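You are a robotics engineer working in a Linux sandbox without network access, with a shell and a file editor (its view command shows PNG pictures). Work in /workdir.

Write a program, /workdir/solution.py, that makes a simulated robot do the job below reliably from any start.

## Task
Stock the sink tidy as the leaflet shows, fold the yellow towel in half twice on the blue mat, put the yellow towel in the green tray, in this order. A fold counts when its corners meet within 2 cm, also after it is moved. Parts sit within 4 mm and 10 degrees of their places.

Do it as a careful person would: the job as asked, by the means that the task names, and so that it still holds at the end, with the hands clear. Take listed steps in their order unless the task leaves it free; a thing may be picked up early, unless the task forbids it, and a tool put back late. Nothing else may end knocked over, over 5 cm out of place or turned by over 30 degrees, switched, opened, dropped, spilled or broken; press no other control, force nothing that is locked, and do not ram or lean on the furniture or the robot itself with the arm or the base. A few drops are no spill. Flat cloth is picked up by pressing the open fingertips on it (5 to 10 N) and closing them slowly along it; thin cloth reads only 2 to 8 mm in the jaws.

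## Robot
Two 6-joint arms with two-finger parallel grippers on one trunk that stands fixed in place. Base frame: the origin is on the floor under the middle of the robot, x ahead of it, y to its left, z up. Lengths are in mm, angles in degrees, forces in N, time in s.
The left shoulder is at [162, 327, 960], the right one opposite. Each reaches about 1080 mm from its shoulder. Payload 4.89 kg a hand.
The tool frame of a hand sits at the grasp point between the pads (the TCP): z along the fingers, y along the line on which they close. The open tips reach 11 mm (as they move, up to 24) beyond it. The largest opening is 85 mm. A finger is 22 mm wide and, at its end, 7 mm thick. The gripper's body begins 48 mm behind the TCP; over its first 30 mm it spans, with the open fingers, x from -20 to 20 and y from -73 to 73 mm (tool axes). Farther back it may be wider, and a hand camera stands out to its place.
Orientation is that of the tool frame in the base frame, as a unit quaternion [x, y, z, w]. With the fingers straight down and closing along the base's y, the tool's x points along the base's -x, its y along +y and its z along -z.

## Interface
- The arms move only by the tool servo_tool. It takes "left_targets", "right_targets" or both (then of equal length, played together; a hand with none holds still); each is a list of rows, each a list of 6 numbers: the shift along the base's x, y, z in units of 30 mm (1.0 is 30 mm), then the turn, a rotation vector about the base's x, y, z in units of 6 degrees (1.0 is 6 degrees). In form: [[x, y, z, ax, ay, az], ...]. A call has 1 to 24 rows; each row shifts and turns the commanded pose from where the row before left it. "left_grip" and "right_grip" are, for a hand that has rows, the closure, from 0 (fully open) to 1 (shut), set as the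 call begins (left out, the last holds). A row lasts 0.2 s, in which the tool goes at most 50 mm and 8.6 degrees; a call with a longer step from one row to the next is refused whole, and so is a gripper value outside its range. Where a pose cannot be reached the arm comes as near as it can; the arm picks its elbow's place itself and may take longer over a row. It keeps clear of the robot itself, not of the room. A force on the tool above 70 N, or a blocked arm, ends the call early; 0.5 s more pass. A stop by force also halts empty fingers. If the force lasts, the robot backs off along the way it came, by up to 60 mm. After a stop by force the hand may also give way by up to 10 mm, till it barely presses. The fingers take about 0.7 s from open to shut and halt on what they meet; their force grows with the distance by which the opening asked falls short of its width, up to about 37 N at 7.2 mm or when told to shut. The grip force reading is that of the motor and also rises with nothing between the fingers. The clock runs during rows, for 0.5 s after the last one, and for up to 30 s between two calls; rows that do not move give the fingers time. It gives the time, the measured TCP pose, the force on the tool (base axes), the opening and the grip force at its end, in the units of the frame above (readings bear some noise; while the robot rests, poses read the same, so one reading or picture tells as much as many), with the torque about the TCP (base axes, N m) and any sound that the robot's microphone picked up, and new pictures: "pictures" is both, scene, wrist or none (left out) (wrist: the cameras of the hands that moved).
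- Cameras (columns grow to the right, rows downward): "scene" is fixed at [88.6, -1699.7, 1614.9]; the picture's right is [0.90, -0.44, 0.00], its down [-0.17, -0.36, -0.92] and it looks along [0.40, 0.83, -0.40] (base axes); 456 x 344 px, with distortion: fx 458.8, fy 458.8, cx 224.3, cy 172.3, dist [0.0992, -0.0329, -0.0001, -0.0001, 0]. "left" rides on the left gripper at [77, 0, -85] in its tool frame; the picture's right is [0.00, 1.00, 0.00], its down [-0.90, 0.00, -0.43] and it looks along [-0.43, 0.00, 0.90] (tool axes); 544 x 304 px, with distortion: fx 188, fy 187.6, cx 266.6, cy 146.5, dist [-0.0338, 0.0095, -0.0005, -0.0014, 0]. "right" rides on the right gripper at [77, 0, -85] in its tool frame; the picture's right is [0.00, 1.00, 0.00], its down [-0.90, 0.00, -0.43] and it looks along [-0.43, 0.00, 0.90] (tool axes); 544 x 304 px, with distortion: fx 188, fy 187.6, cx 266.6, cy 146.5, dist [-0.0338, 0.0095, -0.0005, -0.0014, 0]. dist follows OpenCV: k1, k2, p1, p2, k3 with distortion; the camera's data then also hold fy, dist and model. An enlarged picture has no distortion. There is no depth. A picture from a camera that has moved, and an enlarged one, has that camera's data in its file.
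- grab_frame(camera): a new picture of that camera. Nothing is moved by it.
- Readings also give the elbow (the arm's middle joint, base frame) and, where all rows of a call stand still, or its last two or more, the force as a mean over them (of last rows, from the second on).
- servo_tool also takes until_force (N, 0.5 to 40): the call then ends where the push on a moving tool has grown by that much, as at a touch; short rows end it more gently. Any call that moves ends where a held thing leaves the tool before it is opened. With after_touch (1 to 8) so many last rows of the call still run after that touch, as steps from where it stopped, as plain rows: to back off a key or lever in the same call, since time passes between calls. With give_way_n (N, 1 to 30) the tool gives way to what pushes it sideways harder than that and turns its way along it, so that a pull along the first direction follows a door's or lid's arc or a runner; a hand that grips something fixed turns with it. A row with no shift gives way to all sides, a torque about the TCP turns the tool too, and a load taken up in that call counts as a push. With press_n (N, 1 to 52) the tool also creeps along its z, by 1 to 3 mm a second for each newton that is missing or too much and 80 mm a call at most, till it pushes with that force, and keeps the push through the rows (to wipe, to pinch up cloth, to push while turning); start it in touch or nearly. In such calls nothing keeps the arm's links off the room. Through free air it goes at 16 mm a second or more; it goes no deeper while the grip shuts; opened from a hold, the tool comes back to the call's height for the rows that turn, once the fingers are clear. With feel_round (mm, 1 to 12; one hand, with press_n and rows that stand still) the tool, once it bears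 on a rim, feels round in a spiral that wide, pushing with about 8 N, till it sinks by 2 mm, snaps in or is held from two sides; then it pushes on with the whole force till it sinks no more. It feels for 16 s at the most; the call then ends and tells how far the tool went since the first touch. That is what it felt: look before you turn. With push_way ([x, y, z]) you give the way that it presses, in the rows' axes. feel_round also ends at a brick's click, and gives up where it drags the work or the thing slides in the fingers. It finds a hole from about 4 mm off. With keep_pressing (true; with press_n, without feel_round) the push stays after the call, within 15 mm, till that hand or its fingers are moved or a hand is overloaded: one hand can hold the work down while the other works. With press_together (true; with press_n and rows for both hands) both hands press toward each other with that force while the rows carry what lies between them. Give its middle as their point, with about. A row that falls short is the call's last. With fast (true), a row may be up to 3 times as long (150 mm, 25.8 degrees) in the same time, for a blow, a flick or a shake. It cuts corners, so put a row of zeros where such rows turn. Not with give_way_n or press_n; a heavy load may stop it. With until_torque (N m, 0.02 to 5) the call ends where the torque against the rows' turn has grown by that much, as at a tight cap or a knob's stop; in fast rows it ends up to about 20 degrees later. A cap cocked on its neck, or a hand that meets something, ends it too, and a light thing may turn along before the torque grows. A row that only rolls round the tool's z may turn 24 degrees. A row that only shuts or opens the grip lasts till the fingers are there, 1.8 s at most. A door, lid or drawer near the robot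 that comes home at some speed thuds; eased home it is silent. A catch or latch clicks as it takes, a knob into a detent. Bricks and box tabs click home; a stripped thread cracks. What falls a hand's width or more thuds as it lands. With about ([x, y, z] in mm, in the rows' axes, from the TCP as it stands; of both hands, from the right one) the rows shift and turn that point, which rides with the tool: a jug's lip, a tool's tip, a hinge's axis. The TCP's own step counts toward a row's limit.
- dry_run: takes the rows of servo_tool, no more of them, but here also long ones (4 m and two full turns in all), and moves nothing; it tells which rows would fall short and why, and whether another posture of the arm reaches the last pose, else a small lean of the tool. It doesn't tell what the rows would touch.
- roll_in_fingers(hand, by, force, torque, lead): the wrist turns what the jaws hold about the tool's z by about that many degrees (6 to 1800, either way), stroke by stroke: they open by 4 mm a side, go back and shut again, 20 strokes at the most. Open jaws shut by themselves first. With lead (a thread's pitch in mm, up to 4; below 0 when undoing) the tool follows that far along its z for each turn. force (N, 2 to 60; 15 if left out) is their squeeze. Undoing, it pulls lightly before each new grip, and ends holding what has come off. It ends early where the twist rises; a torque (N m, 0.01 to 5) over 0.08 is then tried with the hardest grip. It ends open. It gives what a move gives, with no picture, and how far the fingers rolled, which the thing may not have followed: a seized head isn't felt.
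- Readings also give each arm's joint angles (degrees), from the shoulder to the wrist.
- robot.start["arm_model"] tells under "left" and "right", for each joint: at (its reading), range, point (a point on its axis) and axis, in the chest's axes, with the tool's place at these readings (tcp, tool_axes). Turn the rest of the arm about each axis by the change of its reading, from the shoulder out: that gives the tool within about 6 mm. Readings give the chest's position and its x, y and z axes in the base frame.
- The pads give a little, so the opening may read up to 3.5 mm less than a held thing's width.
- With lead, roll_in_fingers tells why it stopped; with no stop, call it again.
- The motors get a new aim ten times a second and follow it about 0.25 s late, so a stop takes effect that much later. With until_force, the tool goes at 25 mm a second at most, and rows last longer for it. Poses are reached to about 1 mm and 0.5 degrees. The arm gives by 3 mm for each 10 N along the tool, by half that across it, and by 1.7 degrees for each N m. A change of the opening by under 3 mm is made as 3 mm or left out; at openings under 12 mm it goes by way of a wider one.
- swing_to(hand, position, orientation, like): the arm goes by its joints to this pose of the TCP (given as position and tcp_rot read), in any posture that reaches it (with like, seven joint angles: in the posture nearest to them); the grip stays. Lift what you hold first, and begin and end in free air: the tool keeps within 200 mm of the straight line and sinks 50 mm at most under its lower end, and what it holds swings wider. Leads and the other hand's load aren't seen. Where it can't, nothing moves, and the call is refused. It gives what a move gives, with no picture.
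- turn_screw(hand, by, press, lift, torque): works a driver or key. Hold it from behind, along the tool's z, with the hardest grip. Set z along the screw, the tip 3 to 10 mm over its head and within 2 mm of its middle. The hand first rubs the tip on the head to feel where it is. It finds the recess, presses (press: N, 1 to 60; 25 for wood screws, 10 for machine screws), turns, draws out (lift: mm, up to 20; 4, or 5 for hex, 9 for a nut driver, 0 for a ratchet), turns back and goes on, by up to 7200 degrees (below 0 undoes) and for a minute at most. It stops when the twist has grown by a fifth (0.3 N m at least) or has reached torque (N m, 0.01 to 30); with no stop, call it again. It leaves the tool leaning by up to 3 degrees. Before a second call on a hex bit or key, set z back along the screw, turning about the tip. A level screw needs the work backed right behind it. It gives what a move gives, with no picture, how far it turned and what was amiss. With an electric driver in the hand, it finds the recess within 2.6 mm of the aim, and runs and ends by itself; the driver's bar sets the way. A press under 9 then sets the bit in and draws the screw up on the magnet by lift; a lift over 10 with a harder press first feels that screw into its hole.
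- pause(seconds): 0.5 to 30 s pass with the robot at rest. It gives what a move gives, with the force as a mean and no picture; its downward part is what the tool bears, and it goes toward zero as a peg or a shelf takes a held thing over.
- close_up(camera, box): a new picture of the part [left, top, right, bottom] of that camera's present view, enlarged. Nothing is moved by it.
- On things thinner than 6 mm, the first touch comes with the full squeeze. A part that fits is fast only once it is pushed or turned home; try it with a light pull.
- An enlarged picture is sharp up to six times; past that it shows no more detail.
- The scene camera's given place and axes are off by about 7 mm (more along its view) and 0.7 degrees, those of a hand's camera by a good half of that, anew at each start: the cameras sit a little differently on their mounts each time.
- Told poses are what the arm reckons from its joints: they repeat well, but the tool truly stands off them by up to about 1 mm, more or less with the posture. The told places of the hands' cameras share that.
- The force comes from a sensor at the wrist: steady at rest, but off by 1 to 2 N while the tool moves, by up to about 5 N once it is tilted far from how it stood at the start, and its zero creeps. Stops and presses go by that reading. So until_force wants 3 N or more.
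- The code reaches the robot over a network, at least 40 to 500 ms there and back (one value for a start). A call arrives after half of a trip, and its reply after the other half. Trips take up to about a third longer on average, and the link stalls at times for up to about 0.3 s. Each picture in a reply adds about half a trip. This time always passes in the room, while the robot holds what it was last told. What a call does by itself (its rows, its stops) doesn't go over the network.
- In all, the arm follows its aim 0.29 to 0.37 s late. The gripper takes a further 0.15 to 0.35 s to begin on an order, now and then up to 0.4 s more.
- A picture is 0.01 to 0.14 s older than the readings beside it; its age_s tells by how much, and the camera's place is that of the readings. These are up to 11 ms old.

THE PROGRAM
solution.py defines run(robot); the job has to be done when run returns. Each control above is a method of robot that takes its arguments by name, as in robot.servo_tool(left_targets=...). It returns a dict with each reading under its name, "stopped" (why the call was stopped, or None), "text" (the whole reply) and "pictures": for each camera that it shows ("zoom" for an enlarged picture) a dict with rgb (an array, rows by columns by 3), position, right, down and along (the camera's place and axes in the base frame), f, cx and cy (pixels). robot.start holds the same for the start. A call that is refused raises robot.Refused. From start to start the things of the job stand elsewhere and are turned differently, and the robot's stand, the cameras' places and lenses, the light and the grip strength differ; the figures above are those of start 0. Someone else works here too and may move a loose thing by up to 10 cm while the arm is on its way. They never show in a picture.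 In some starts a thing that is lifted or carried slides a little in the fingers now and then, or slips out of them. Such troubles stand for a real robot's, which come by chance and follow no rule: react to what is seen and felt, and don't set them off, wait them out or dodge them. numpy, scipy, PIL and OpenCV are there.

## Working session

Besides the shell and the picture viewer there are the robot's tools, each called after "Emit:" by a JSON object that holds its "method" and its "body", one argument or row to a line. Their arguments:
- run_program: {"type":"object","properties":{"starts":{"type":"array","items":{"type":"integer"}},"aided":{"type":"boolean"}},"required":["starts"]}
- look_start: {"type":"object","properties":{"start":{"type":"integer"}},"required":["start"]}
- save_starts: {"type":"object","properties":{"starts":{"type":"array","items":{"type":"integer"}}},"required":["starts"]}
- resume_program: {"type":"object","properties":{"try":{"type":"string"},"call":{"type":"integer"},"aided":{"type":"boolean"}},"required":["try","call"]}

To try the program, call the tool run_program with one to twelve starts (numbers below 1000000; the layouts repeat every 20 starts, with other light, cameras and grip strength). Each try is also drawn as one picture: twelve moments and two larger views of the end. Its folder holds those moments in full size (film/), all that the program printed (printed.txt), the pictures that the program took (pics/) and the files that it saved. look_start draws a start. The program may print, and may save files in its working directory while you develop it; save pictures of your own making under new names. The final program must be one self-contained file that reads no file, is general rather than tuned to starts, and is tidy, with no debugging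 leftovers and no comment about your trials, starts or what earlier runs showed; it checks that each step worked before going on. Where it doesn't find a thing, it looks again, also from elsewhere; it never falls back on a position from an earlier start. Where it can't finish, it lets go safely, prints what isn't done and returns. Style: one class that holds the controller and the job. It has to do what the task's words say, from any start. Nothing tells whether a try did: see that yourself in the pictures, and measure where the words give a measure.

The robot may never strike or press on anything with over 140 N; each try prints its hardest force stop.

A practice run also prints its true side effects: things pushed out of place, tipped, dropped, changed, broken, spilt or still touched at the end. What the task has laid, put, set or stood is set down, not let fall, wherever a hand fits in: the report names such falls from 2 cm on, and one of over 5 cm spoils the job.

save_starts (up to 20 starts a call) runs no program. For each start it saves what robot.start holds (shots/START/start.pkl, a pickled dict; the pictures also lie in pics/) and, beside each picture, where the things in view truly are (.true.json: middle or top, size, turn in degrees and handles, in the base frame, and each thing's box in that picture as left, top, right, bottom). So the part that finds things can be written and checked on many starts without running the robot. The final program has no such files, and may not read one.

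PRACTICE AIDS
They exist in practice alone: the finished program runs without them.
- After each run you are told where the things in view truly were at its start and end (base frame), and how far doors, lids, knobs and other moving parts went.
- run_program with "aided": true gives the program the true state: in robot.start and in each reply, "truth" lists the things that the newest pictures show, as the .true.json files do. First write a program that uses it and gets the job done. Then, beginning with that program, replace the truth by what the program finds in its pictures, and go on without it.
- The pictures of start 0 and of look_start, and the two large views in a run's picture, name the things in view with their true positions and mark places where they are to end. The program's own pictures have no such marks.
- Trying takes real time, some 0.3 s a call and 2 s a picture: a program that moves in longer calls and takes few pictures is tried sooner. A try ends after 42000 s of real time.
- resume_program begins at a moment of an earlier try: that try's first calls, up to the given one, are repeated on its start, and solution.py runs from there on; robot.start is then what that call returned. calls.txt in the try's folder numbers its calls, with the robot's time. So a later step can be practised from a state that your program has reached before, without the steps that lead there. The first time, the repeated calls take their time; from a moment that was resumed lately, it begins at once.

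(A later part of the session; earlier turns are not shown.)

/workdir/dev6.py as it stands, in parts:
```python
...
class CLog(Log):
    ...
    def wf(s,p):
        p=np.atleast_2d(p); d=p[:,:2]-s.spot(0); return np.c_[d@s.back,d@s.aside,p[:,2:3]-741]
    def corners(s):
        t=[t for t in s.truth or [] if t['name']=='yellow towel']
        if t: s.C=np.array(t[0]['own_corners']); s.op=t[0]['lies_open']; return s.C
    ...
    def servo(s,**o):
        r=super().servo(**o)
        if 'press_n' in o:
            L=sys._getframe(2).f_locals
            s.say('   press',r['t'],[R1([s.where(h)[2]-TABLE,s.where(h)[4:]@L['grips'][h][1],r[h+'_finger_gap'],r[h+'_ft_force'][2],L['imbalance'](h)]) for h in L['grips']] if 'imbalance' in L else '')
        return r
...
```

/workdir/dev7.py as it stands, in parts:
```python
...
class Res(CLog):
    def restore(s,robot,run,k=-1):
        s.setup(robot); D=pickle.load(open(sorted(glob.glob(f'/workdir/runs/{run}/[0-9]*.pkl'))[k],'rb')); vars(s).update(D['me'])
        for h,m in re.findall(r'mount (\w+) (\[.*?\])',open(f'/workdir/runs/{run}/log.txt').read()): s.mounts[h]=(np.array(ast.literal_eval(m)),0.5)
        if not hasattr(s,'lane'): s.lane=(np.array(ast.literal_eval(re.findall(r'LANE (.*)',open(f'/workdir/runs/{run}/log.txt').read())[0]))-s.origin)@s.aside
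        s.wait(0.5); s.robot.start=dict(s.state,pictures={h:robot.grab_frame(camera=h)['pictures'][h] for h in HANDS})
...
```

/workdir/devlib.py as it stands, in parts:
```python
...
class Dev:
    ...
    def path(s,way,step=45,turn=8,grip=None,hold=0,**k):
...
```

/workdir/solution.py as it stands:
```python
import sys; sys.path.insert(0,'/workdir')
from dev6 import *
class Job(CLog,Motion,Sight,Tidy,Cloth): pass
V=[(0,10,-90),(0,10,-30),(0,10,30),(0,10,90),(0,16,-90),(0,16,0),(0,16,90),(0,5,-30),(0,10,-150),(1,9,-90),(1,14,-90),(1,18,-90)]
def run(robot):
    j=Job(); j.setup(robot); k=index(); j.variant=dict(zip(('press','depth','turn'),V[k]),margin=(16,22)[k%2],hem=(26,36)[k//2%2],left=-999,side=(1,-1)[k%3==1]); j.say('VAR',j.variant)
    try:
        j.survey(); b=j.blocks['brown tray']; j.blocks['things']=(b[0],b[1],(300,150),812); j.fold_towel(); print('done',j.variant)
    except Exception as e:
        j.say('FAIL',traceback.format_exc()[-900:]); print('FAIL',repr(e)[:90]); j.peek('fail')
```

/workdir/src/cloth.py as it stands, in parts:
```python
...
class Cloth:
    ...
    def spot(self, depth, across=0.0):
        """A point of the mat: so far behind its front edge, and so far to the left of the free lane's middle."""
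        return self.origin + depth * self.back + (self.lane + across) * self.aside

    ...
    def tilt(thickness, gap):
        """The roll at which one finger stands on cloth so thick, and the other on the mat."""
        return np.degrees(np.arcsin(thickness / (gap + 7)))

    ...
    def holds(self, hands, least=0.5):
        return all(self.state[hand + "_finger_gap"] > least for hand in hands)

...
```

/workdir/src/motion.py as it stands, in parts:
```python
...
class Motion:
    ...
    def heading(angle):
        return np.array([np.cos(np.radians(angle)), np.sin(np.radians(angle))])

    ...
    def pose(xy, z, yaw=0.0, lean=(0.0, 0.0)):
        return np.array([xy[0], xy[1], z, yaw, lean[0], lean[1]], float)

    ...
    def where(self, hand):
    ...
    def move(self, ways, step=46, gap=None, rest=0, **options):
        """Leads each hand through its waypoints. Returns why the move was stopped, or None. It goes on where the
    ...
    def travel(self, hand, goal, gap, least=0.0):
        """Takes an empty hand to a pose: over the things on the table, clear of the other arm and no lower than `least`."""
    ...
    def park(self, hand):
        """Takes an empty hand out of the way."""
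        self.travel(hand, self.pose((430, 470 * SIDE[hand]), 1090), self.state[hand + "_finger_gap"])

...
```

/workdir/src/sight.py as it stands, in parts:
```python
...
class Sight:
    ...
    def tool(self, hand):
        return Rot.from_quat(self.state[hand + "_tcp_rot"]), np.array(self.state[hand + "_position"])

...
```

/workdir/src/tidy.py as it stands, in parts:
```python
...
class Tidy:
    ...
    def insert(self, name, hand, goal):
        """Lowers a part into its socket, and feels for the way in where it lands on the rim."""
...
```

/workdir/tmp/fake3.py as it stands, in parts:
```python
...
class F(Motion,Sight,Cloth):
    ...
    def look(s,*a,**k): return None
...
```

View /workdir/tmp/m.png

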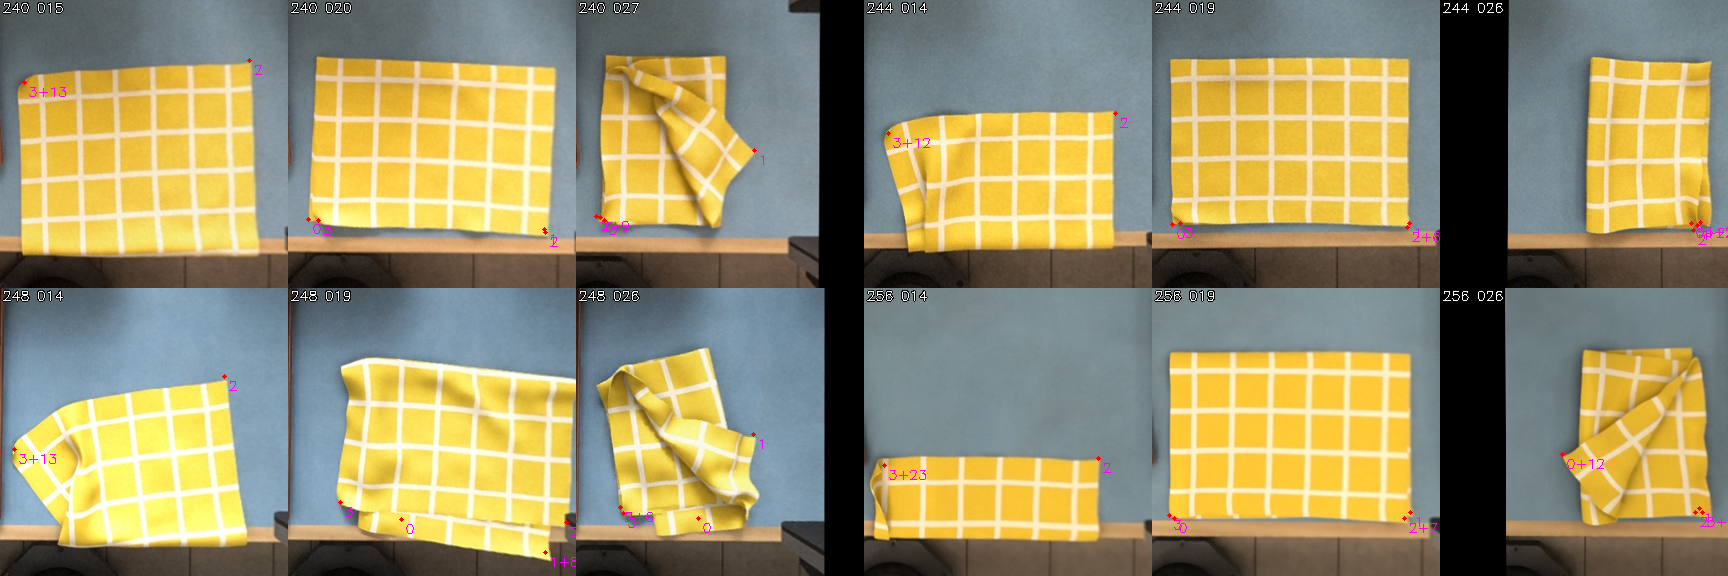

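```bash
cd /workdir
grep -n "pic 0\(19\|2\)" runs/046_start256/log.txt | head -4; cat > tmp/exp_head.py <<'E'
import sys; sys.path.insert(0,'/workdir')
from dev7 import *
class Job(Res,Motion,Sight,Tidy,Cloth):
    def shot(s,tag,h):
        rot,tcp=s.tool(h); z=Sight.look(s,h,rot.apply([(45,50,30),(45,-50,30),(0,50,-5),(0,-50,-5)])+tcp)
        s.k+=1; cv2.imwrite(f'{s.k:03d}_{tag}.png',z['rgb'][::-1,::-1,::-1]); c=s.corners()
        print(tag,[(i,R1(s.wf(c[i])[0])) for i in range(4) if np.linalg.norm(c[i]-s.where(h)[:3])<110],s.state[h+'_finger_gap'],R1(s.where(h)[2]-TABLE),round(s.imb(),1))
    def trial(s,h,point,inward,yaw,pitch,t,ops,force=10,shots=True):
        g=ops[0]; x,y=inward
        q=s.pose(point+inward*g/2+s.heading(yaw)*np.clip(pitch/1.5,-8,8),TABLE+1+11*abs(np.sin(np.radians(pitch))),yaw,inward*s.tilt(t,g)+pitch*s.heading(yaw))
        s.travel(h,q+[0,0,50,0,0,0],g,TABLE+80); s.move({h:[q+[0,0,18,0,0,0]]},step=18,rest=2); free=s.load(h)
        def imb():
            load=s.load(h)-free; lever=(1000*load[3:5]@[y,-x]-TIP*load[:2]@[x,y])/max(load[2],3)
            return np.clip(lever/(s.state[h+'_finger_gap']/2+3.5),-1,1)-0.2
        s.imb=imb
        def rows(shift,roll):
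            n=max(1,int(abs(shift)/2.5)); return [(np.r_[np.array([x,y,0])*(shift-TIP*np.radians(roll))/30,np.array([y,-x,0])*roll/6]/n).tolist()]*n
        def stroke(gap,shift,roll,pre=[]):
            Motion.servo(s,press_n=force,**{h+'_targets':pre+rows(shift,roll)+STILL*2,h+'_grip':1-gap/85})
        s.move({h:[q+[0,0,6,0,0,0],q]},step=18); stroke(g,0,0)
        for _ in range(5):
            if abs(imb())<0.35 and s.load(h)[2]-free[2]>6: break
            stroke(g,0,imb()*(0.3+abs(imb())/2))
        if shots: s.shot('down',h)
        for n in ops[1:]:
            if n>g:
                stroke(g,0,-7); stroke(n,0,7+s.tilt(t,n)-s.tilt(t,g),rows((g-n)/2,0)+STILL)
            elif n==0: stroke(0,0,2)
            else: stroke(n,(g-n)/2+5*(n==16),s.tilt(t,n)-s.tilt(t,g)+imb()/2)
            g=n
            if shots: s.shot(f'g{n}',h)
        s.move({h:[s.where(h)+[0,0,4,0,0,0]]},gap=0,rest=2)
        s.move({h:[s.where(h)+[*inward*10,35,0,0,0]]},step=15,rest=1); s.shot('up',h)
E
cat tmp/exp_head.py > solution.py; cat >> solution.py <<'E'
def run(robot):
    j=Job(); j.restore(robot,'046_start256',-8); j.park('right')
    j.trial('left',j.spot(3+30,157+5),-j.aside,0,16,2.1,(50,44,38,27,16,0))
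E
cat > tmp/zm.sh <<'E'
#!/bin/bash
# montage of the pngs of resume runs: zm.sh cols height RUN...
cd /workdir/tmp; python3 - "$@" <<'P'
import sys,cv2,glob,numpy as np
cols,h=int(sys.argv[1]),int(sys.argv[2]); T=[]
for r in sys.argv[3:]:
    for f in sorted(glob.glob(f'/workdir/runs/{r}_start*/[0-9]*.png')):
        im=cv2.imread(f); w=int(h*1.75); im=cv2.resize(im,(w,int(im.shape[0]*w/im.shape[1])),interpolation=cv2.INTER_AREA)
        a=max(0,(im.shape[0]-h)//2); im=im[a:a+h]; im=np.pad(im,((0,h-im.shape[0]),(0,0),(0,0))).copy()
        cv2.putText(im,r+' '+f.split('/')[-1][4:-4],(3,12),0,.45,(255,255,255),1); T.append(im)
T+=[0*T[0]]*(-len(T)%cols); cv2.imwrite('m.png',np.vstack([np.hstack(T[i:i+cols]) for i in range(0,len(T),cols)]))
P
E
ls runs/046_start256/*.pkl | tail -12 | xargs -n1 basename | tr '\n' ' '
```

```text
85: pic 019_find_edgesr call 66
89: pic 020_take_edgel call 69
91: pic 021_take_edger call 70
108: pic 022_fold_twicel call 85
017_fold_oncel.pkl 018_fold_oncer.pkl 019_find_edgesr.pkl 020_take_edgel.pkl 021_take_edger.pkl 022_fold_twicel.pkl 023_fold_twicel.pkl 024_fold_twicer.pkl 025_find_trayr.pkl 026_put_in_trayr.pkl 027_put_in_trayr.pkl 030_put_in_trayr.pkl 
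```

```bash
cd /workdir; ls; wc -l src/*.py
```

```text
__pycache__
bench.py
dev2.py
dev3.py
dev4.py
dev5.py
dev6.py
dev7.py
devlib.py
mont.py
pics
runs
shots
solution.py
src
start0
tmp
  515 src/cloth.py
  223 src/motion.py
  322 src/sight.py
  177 src/tidy.py
   74 src/towel.py
 1311 total
```

```bash
cd /workdir; cat solution.py; cat tmp/zm.sh; cat dev7.py; cat dev6.py
```

```text
import sys; sys.path.insert(0,'/workdir')
from dev7 import *
class Job(Res,Motion,Sight,Tidy,Cloth):
    def shot(s,tag,h):
        rot,tcp=s.tool(h); z=Sight.look(s,h,rot.apply([(45,50,30),(45,-50,30),(0,50,-5),(0,-50,-5)])+tcp)
        s.k+=1; cv2.imwrite(f'{s.k:03d}_{tag}.png',z['rgb'][::-1,::-1,::-1]); c=s.corners()
        print(tag,[(i,R1(s.wf(c[i])[0])) for i in range(4) if np.linalg.norm(c[i]-s.where(h)[:3])<110],s.state[h+'_finger_gap'],R1(s.where(h)[2]-TABLE),round(s.imb(),1))
    def trial(s,h,point,inward,yaw,pitch,t,ops,force=10,shots=True):
        g=ops[0]; x,y=inward
        q=s.pose(point+inward*g/2+s.heading(yaw)*np.clip(pitch/1.5,-8,8),TABLE+1+11*abs(np.sin(np.radians(pitch))),yaw,inward*s.tilt(t,g)+pitch*s.heading(yaw))
        s.travel(h,q+[0,0,50,0,0,0],g,TABLE+80); s.move({h:[q+[0,0,18,0,0,0]]},step=18,rest=2); free=s.load(h)
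        def imb():
            load=s.load(h)-free; lever=(1000*load[3:5]@[y,-x]-TIP*load[:2]@[x,y])/max(load[2],3)
            return np.clip(lever/(s.state[h+'_finger_gap']/2+3.5),-1,1)-0.2
        s.imb=imb
        def rows(shift,roll):
            n=max(1,int(abs(shift)/2.5)); return [(np.r_[np.array([x,y,0])*(shift-TIP*np.radians(roll))/30,np.array([y,-x,0])*roll/6]/n).tolist()]*n
        def stroke(gap,shift,roll,pre=[]):
            Motion.servo(s,press_n=force,**{h+'_targets':pre+rows(shift,roll)+STILL*2,h+'_grip':1-gap/85})
        s.move({h:[q+[0,0,6,0,0,0],q]},step=18); stroke(g,0,0)
        for _ in range(5):
            if abs(imb())<0.35 and s.load(h)[2]-free[2]>6: break
            stroke(g,0,imb()*(0.3+abs(imb())/2))
        if shots: s.shot('down',h)
        for n in ops[1:]:
            if n>g:
                stroke(g,0,-7); stroke(n,0,7+s.tilt(t,n)-s.tilt(t,g),rows((g-n)/2,0)+STILL)
            elif n==0: stroke(0,0,2)
            else: stroke(n,(g-n)/2+5*(n==16),s.tilt(t,n)-s.tilt(t,g)+imb()/2)
            g=n
            if shots: s.shot(f'g{n}',h)
        s.move({h:[s.where(h)+[0,0,4,0,0,0]]},gap=0,rest=2)
        s.move({h:[s.where(h)+[*inward*10,35,0,0,0]]},step=15,rest=1); s.shot('up',h)
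def run(robot):
    j=Job(); j.restore(robot,'046_start256',-8); j.park('right')
    j.trial('left',j.spot(3+30,157+5),-j.aside,0,16,2.1,(50,44,38,27,16,0))
#!/bin/bash
# montage of the pngs of resume runs: zm.sh cols height RUN...
cd /workdir/tmp; python3 - "$@" <<'P'
import sys,cv2,glob,numpy as np
cols,h=int(sys.argv[1]),int(sys.argv[2]); T=[]
for r in sys.argv[3:]:
    for f in sorted(glob.glob(f'/workdir/runs/{r}_start*/[0-9]*.png')):
        im=cv2.imread(f); w=int(h*1.75); im=cv2.resize(im,(w,int(im.shape[0]*w/im.shape[1])),interpolation=cv2.INTER_AREA)
        a=max(0,(im.shape[0]-h)//2); im=im[a:a+h]; im=np.pad(im,((0,h-im.shape[0]),(0,0),(0,0))).copy()
        cv2.putText(im,r+' '+f.split('/')[-1][4:-4],(3,12),0,.45,(255,255,255),1); T.append(im)
T+=[0*T[0]]*(-len(T)%cols); cv2.imwrite('m.png',np.vstack([np.hstack(T[i:i+cols]) for i in range(0,len(T),cols)]))
P
"""helpers for resumed cloth experiments"""
from dev6 import *
import glob,re,ast
class Res(CLog):
    def restore(s,robot,run,k=-1):
        s.setup(robot); D=pickle.load(open(sorted(glob.glob(f'/workdir/runs/{run}/[0-9]*.pkl'))[k],'rb')); vars(s).update(D['me'])
        for h,m in re.findall(r'mount (\w+) (\[.*?\])',open(f'/workdir/runs/{run}/log.txt').read()): s.mounts[h]=(np.array(ast.literal_eval(m)),0.5)
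        if not hasattr(s,'lane'): s.lane=(np.array(ast.literal_eval(re.findall(r'LANE (.*)',open(f'/workdir/runs/{run}/log.txt').read())[0]))-s.origin)@s.aside
        s.wait(0.5); s.robot.start=dict(s.state,pictures={h:robot.grab_frame(camera=h)['pictures'][h] for h in HANDS})
    def zoom(s,tag,p,half=120,cam='scene'):
        if cam=='scene':
            if not hasattr(s,'scene'): s.scene=s.robot.grab_frame(camera='scene')['pictures']['scene']
            u=s.project(s.scene,np.array(p,float)); r=half*s.scene['f']/np.linalg.norm(np.array(p)-s.scene['position'])
            z=s.robot.close_up(camera='scene',box=[int(u[0]-r),int(u[1]-r*.75),int(u[0]+r),int(u[1]+r*.75)])['pictures']['zoom']
        else: z=Sight.look(s,cam,s.ring(p[2],half)+[*p[:2],0])
        s.k+=1; cv2.imwrite(f'{s.k:03d}_{tag}.png',z['rgb'][:,:,::-1]); c=s.corners()
        if c is not None: s.say('ZOOM',tag,I(s.wf(c)),s.op,'t',s.state['t'],'call',s.calls); print(tag,I(s.wf(c)),s.state['t'],s.calls)
        return c
    def wait(s,t): s.state.update(s.robot.pause(seconds=t))
"""cloth logging harness: uses truth only for printing"""
from dev5 import *
from cloth import *
from devlib import index
class CLog(Log):
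    C=None
    def wf(s,p):
        p=np.atleast_2d(p); d=p[:,:2]-s.spot(0); return np.c_[d@s.back,d@s.aside,p[:,2:3]-741]
    def corners(s):
        t=[t for t in s.truth or [] if t['name']=='yellow towel']
        if t: s.C=np.array(t[0]['own_corners']); s.op=t[0]['lies_open']; return s.C
    def peek(s,tag,p=None,half=230):
        if p is None: im=s.robot.grab_frame(camera='scene')['pictures']['scene']
        else:
            S=s.robot.start['pictures']['scene']; u=s.project(S,np.array(p,float)); r=half*S['f']/np.linalg.norm(np.array(p)-S['position'])
            b=np.clip([u[0]-r,u[1]-r,u[0]+r,u[1]+r],0,[455,343,455,343]); im=s.robot.close_up(camera='scene',box=[int(x) for x in b])['pictures']['zoom']
        s.k+=1; cv2.imwrite(f'{s.k:03d}_{tag}.png',im['rgb'][:,:,::-1]); c=s.corners()
        if c is not None: s.say('PEEK',tag,I(s.wf(c)),s.op)
        return c
    def intool(s,h,c):
        q=s.where(h); return I(s.rotation(q).inv().apply(c-q[:3]))
    def find_corners(s,p,m,half):
        r=super().find_corners(p,m,half); c=s.corners(); o=[]
        for sc,pl in r[:3]:
            if c is None: o.append((round(float(sc),2),)); continue
            d=np.linalg.norm(c[:,:2]-pl[:2],axis=1); i=d.argmin(); o.append((round(float(sc),2),f'c{i}',round(d[i]),int(c[i,2]-741),I(pl[2:]-s.bearing(s.back))))
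        s.say('CORN',sys._getframe(1).f_code.co_name,o,'c2',c is not None and I(s.wf(c[2])[0])); return r
    def servo(s,**o):
        r=super().servo(**o)
        if 'press_n' in o:
            L=sys._getframe(2).f_locals
            s.say('   press',r['t'],[R1([s.where(h)[2]-TABLE,s.where(h)[4:]@L['grips'][h][1],r[h+'_finger_gap'],r[h+'_ft_force'][2],L['imbalance'](h)]) for h in L['grips']] if 'imbalance' in L else '')
        return r
    def pinch(s,grips,stages):
        r=super().pinch(grips,stages); s.say('PINCH',stages[1][0],{h[0]:(I(s.wf(s.where(h))[0]),I(s.where(h)[3:]),s.state[h+'_finger_gap']) for h in grips},'t',s.state['t'],'call',s.calls); return r
    def held(s,c,hands): return [(h[0],int(i),s.intool(h,c[i])) for h in hands for i in range(4) if np.linalg.norm(c[i]-s.where(h)[:3])<45]
    def glide(s,poses,way,path,**k):
        super().glide(poses,way,path,**k); who=sys._getframe(1).f_code.co_name
        if who=='fold_once' and k.get('rest')==3 or who=='lay' and (len(path)>1 or len(poses)==1):
            c=s.peek(who+('_hang' if path[-1][1]>100 else '_down'),[*s.spot(50),780] if len(poses)>1 else s.where(next(iter(poses)))[:3]-[0,0,60],300 if len(poses)>1 else 200); s.say('HELD',c is not None and s.held(c,poses),'t',s.state['t'],'call',s.calls)
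    def find_end(s,hand,near,way,side,reach):
        r=super().find_end(hand,near,way,side,reach); c=s.corners(); f=sys._getframe(1)
        while f.f_code.co_name in('sight_ends','<dictcomp>'): f=f.f_back
        p=near if r is None else r[0]
        s.say('END',f.f_code.co_name,hand[0],r is not None and (I(s.wf(p)[0]),round(r[1])),c is not None and [(i,I(s.wf(c[i])[0]-[*s.wf(p)[0],0])) for i in range(4) if np.linalg.norm(c[i,:2]-p)<60 and c[i,2]<775]); return r

    def find_tip(s,hand,near,way,reach=40,chord=22):
        r=super().find_tip(hand,near,way,reach,chord); c=s.corners(); who=sys._getframe(1).f_code.co_name; who=sys._getframe(2).f_code.co_name if who=='sight_ends' else who
        p=near if r is None else r[0]
        s.say('TIP',who,hand[0],r is not None and (I(s.wf(p)[0]),round(s.near_turn(r[1]-s.bearing(s.back),0)),round(r[2])),c is not None and [(i,I(s.wf(c[i])[0]-[*s.wf(p)[0],0])) for i in range(4) if np.linalg.norm(c[i,:2]-p)<60 and c[i,2]<785]); return r

    def stretch(s,hand,shift):
        f0=[s.state[h+'_ft_force'] for h in HANDS]; r=super().stretch(hand,shift); f1=[s.state[h+'_ft_force'] for h in HANDS]; c=s.peek('taut',(s.where('left')+s.where('right'))[:3]/2-[0,0,190])
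        s.say('TAUT',round(r),R1((np.array(f1)-f0)[:,:2]@s.unit(shift)),c is not None and [(int(i),s.intool(h,c[i])) for h in HANDS for i in [np.linalg.norm(c-s.where(h)[:3],axis=1).argmin()]]); return r

    def find_outline(s,hand,middle,reach,z=TABLE+2):
        o=super().find_outline(hand,middle,reach,z); c=s.corners(); who=sys._getframe(1).f_code.co_name
        if c is not None and who not in('find_tip','find_end'):
            D=lambda i,j: round(np.linalg.norm(c[i]-c[j]))
            s.say('SHEET',who,I(s.wf(c)),s.op,'d12,d03',D(1,2),D(0,3),'spread',max(D(i,j) for i in range(4) for j in range(4)),'t',s.state['t'],'call',s.calls)
        return o
    def find_tray(s,hand):
        b=s.blocks['green tray']; super().find_tray(hand); a=s.blocks['green tray']; t=s.T.get('linen tray')
        s.say('TRAY',[(I(x[0]-t['top'][:2]),round((x[1]-t['yaw'])%180-90,1),I(x[2])) for x in (b,a)] if t else (b,a))
    def find_lane(s):
        super().find_lane(); s.say('LANE',I(s.spot(140)))
```

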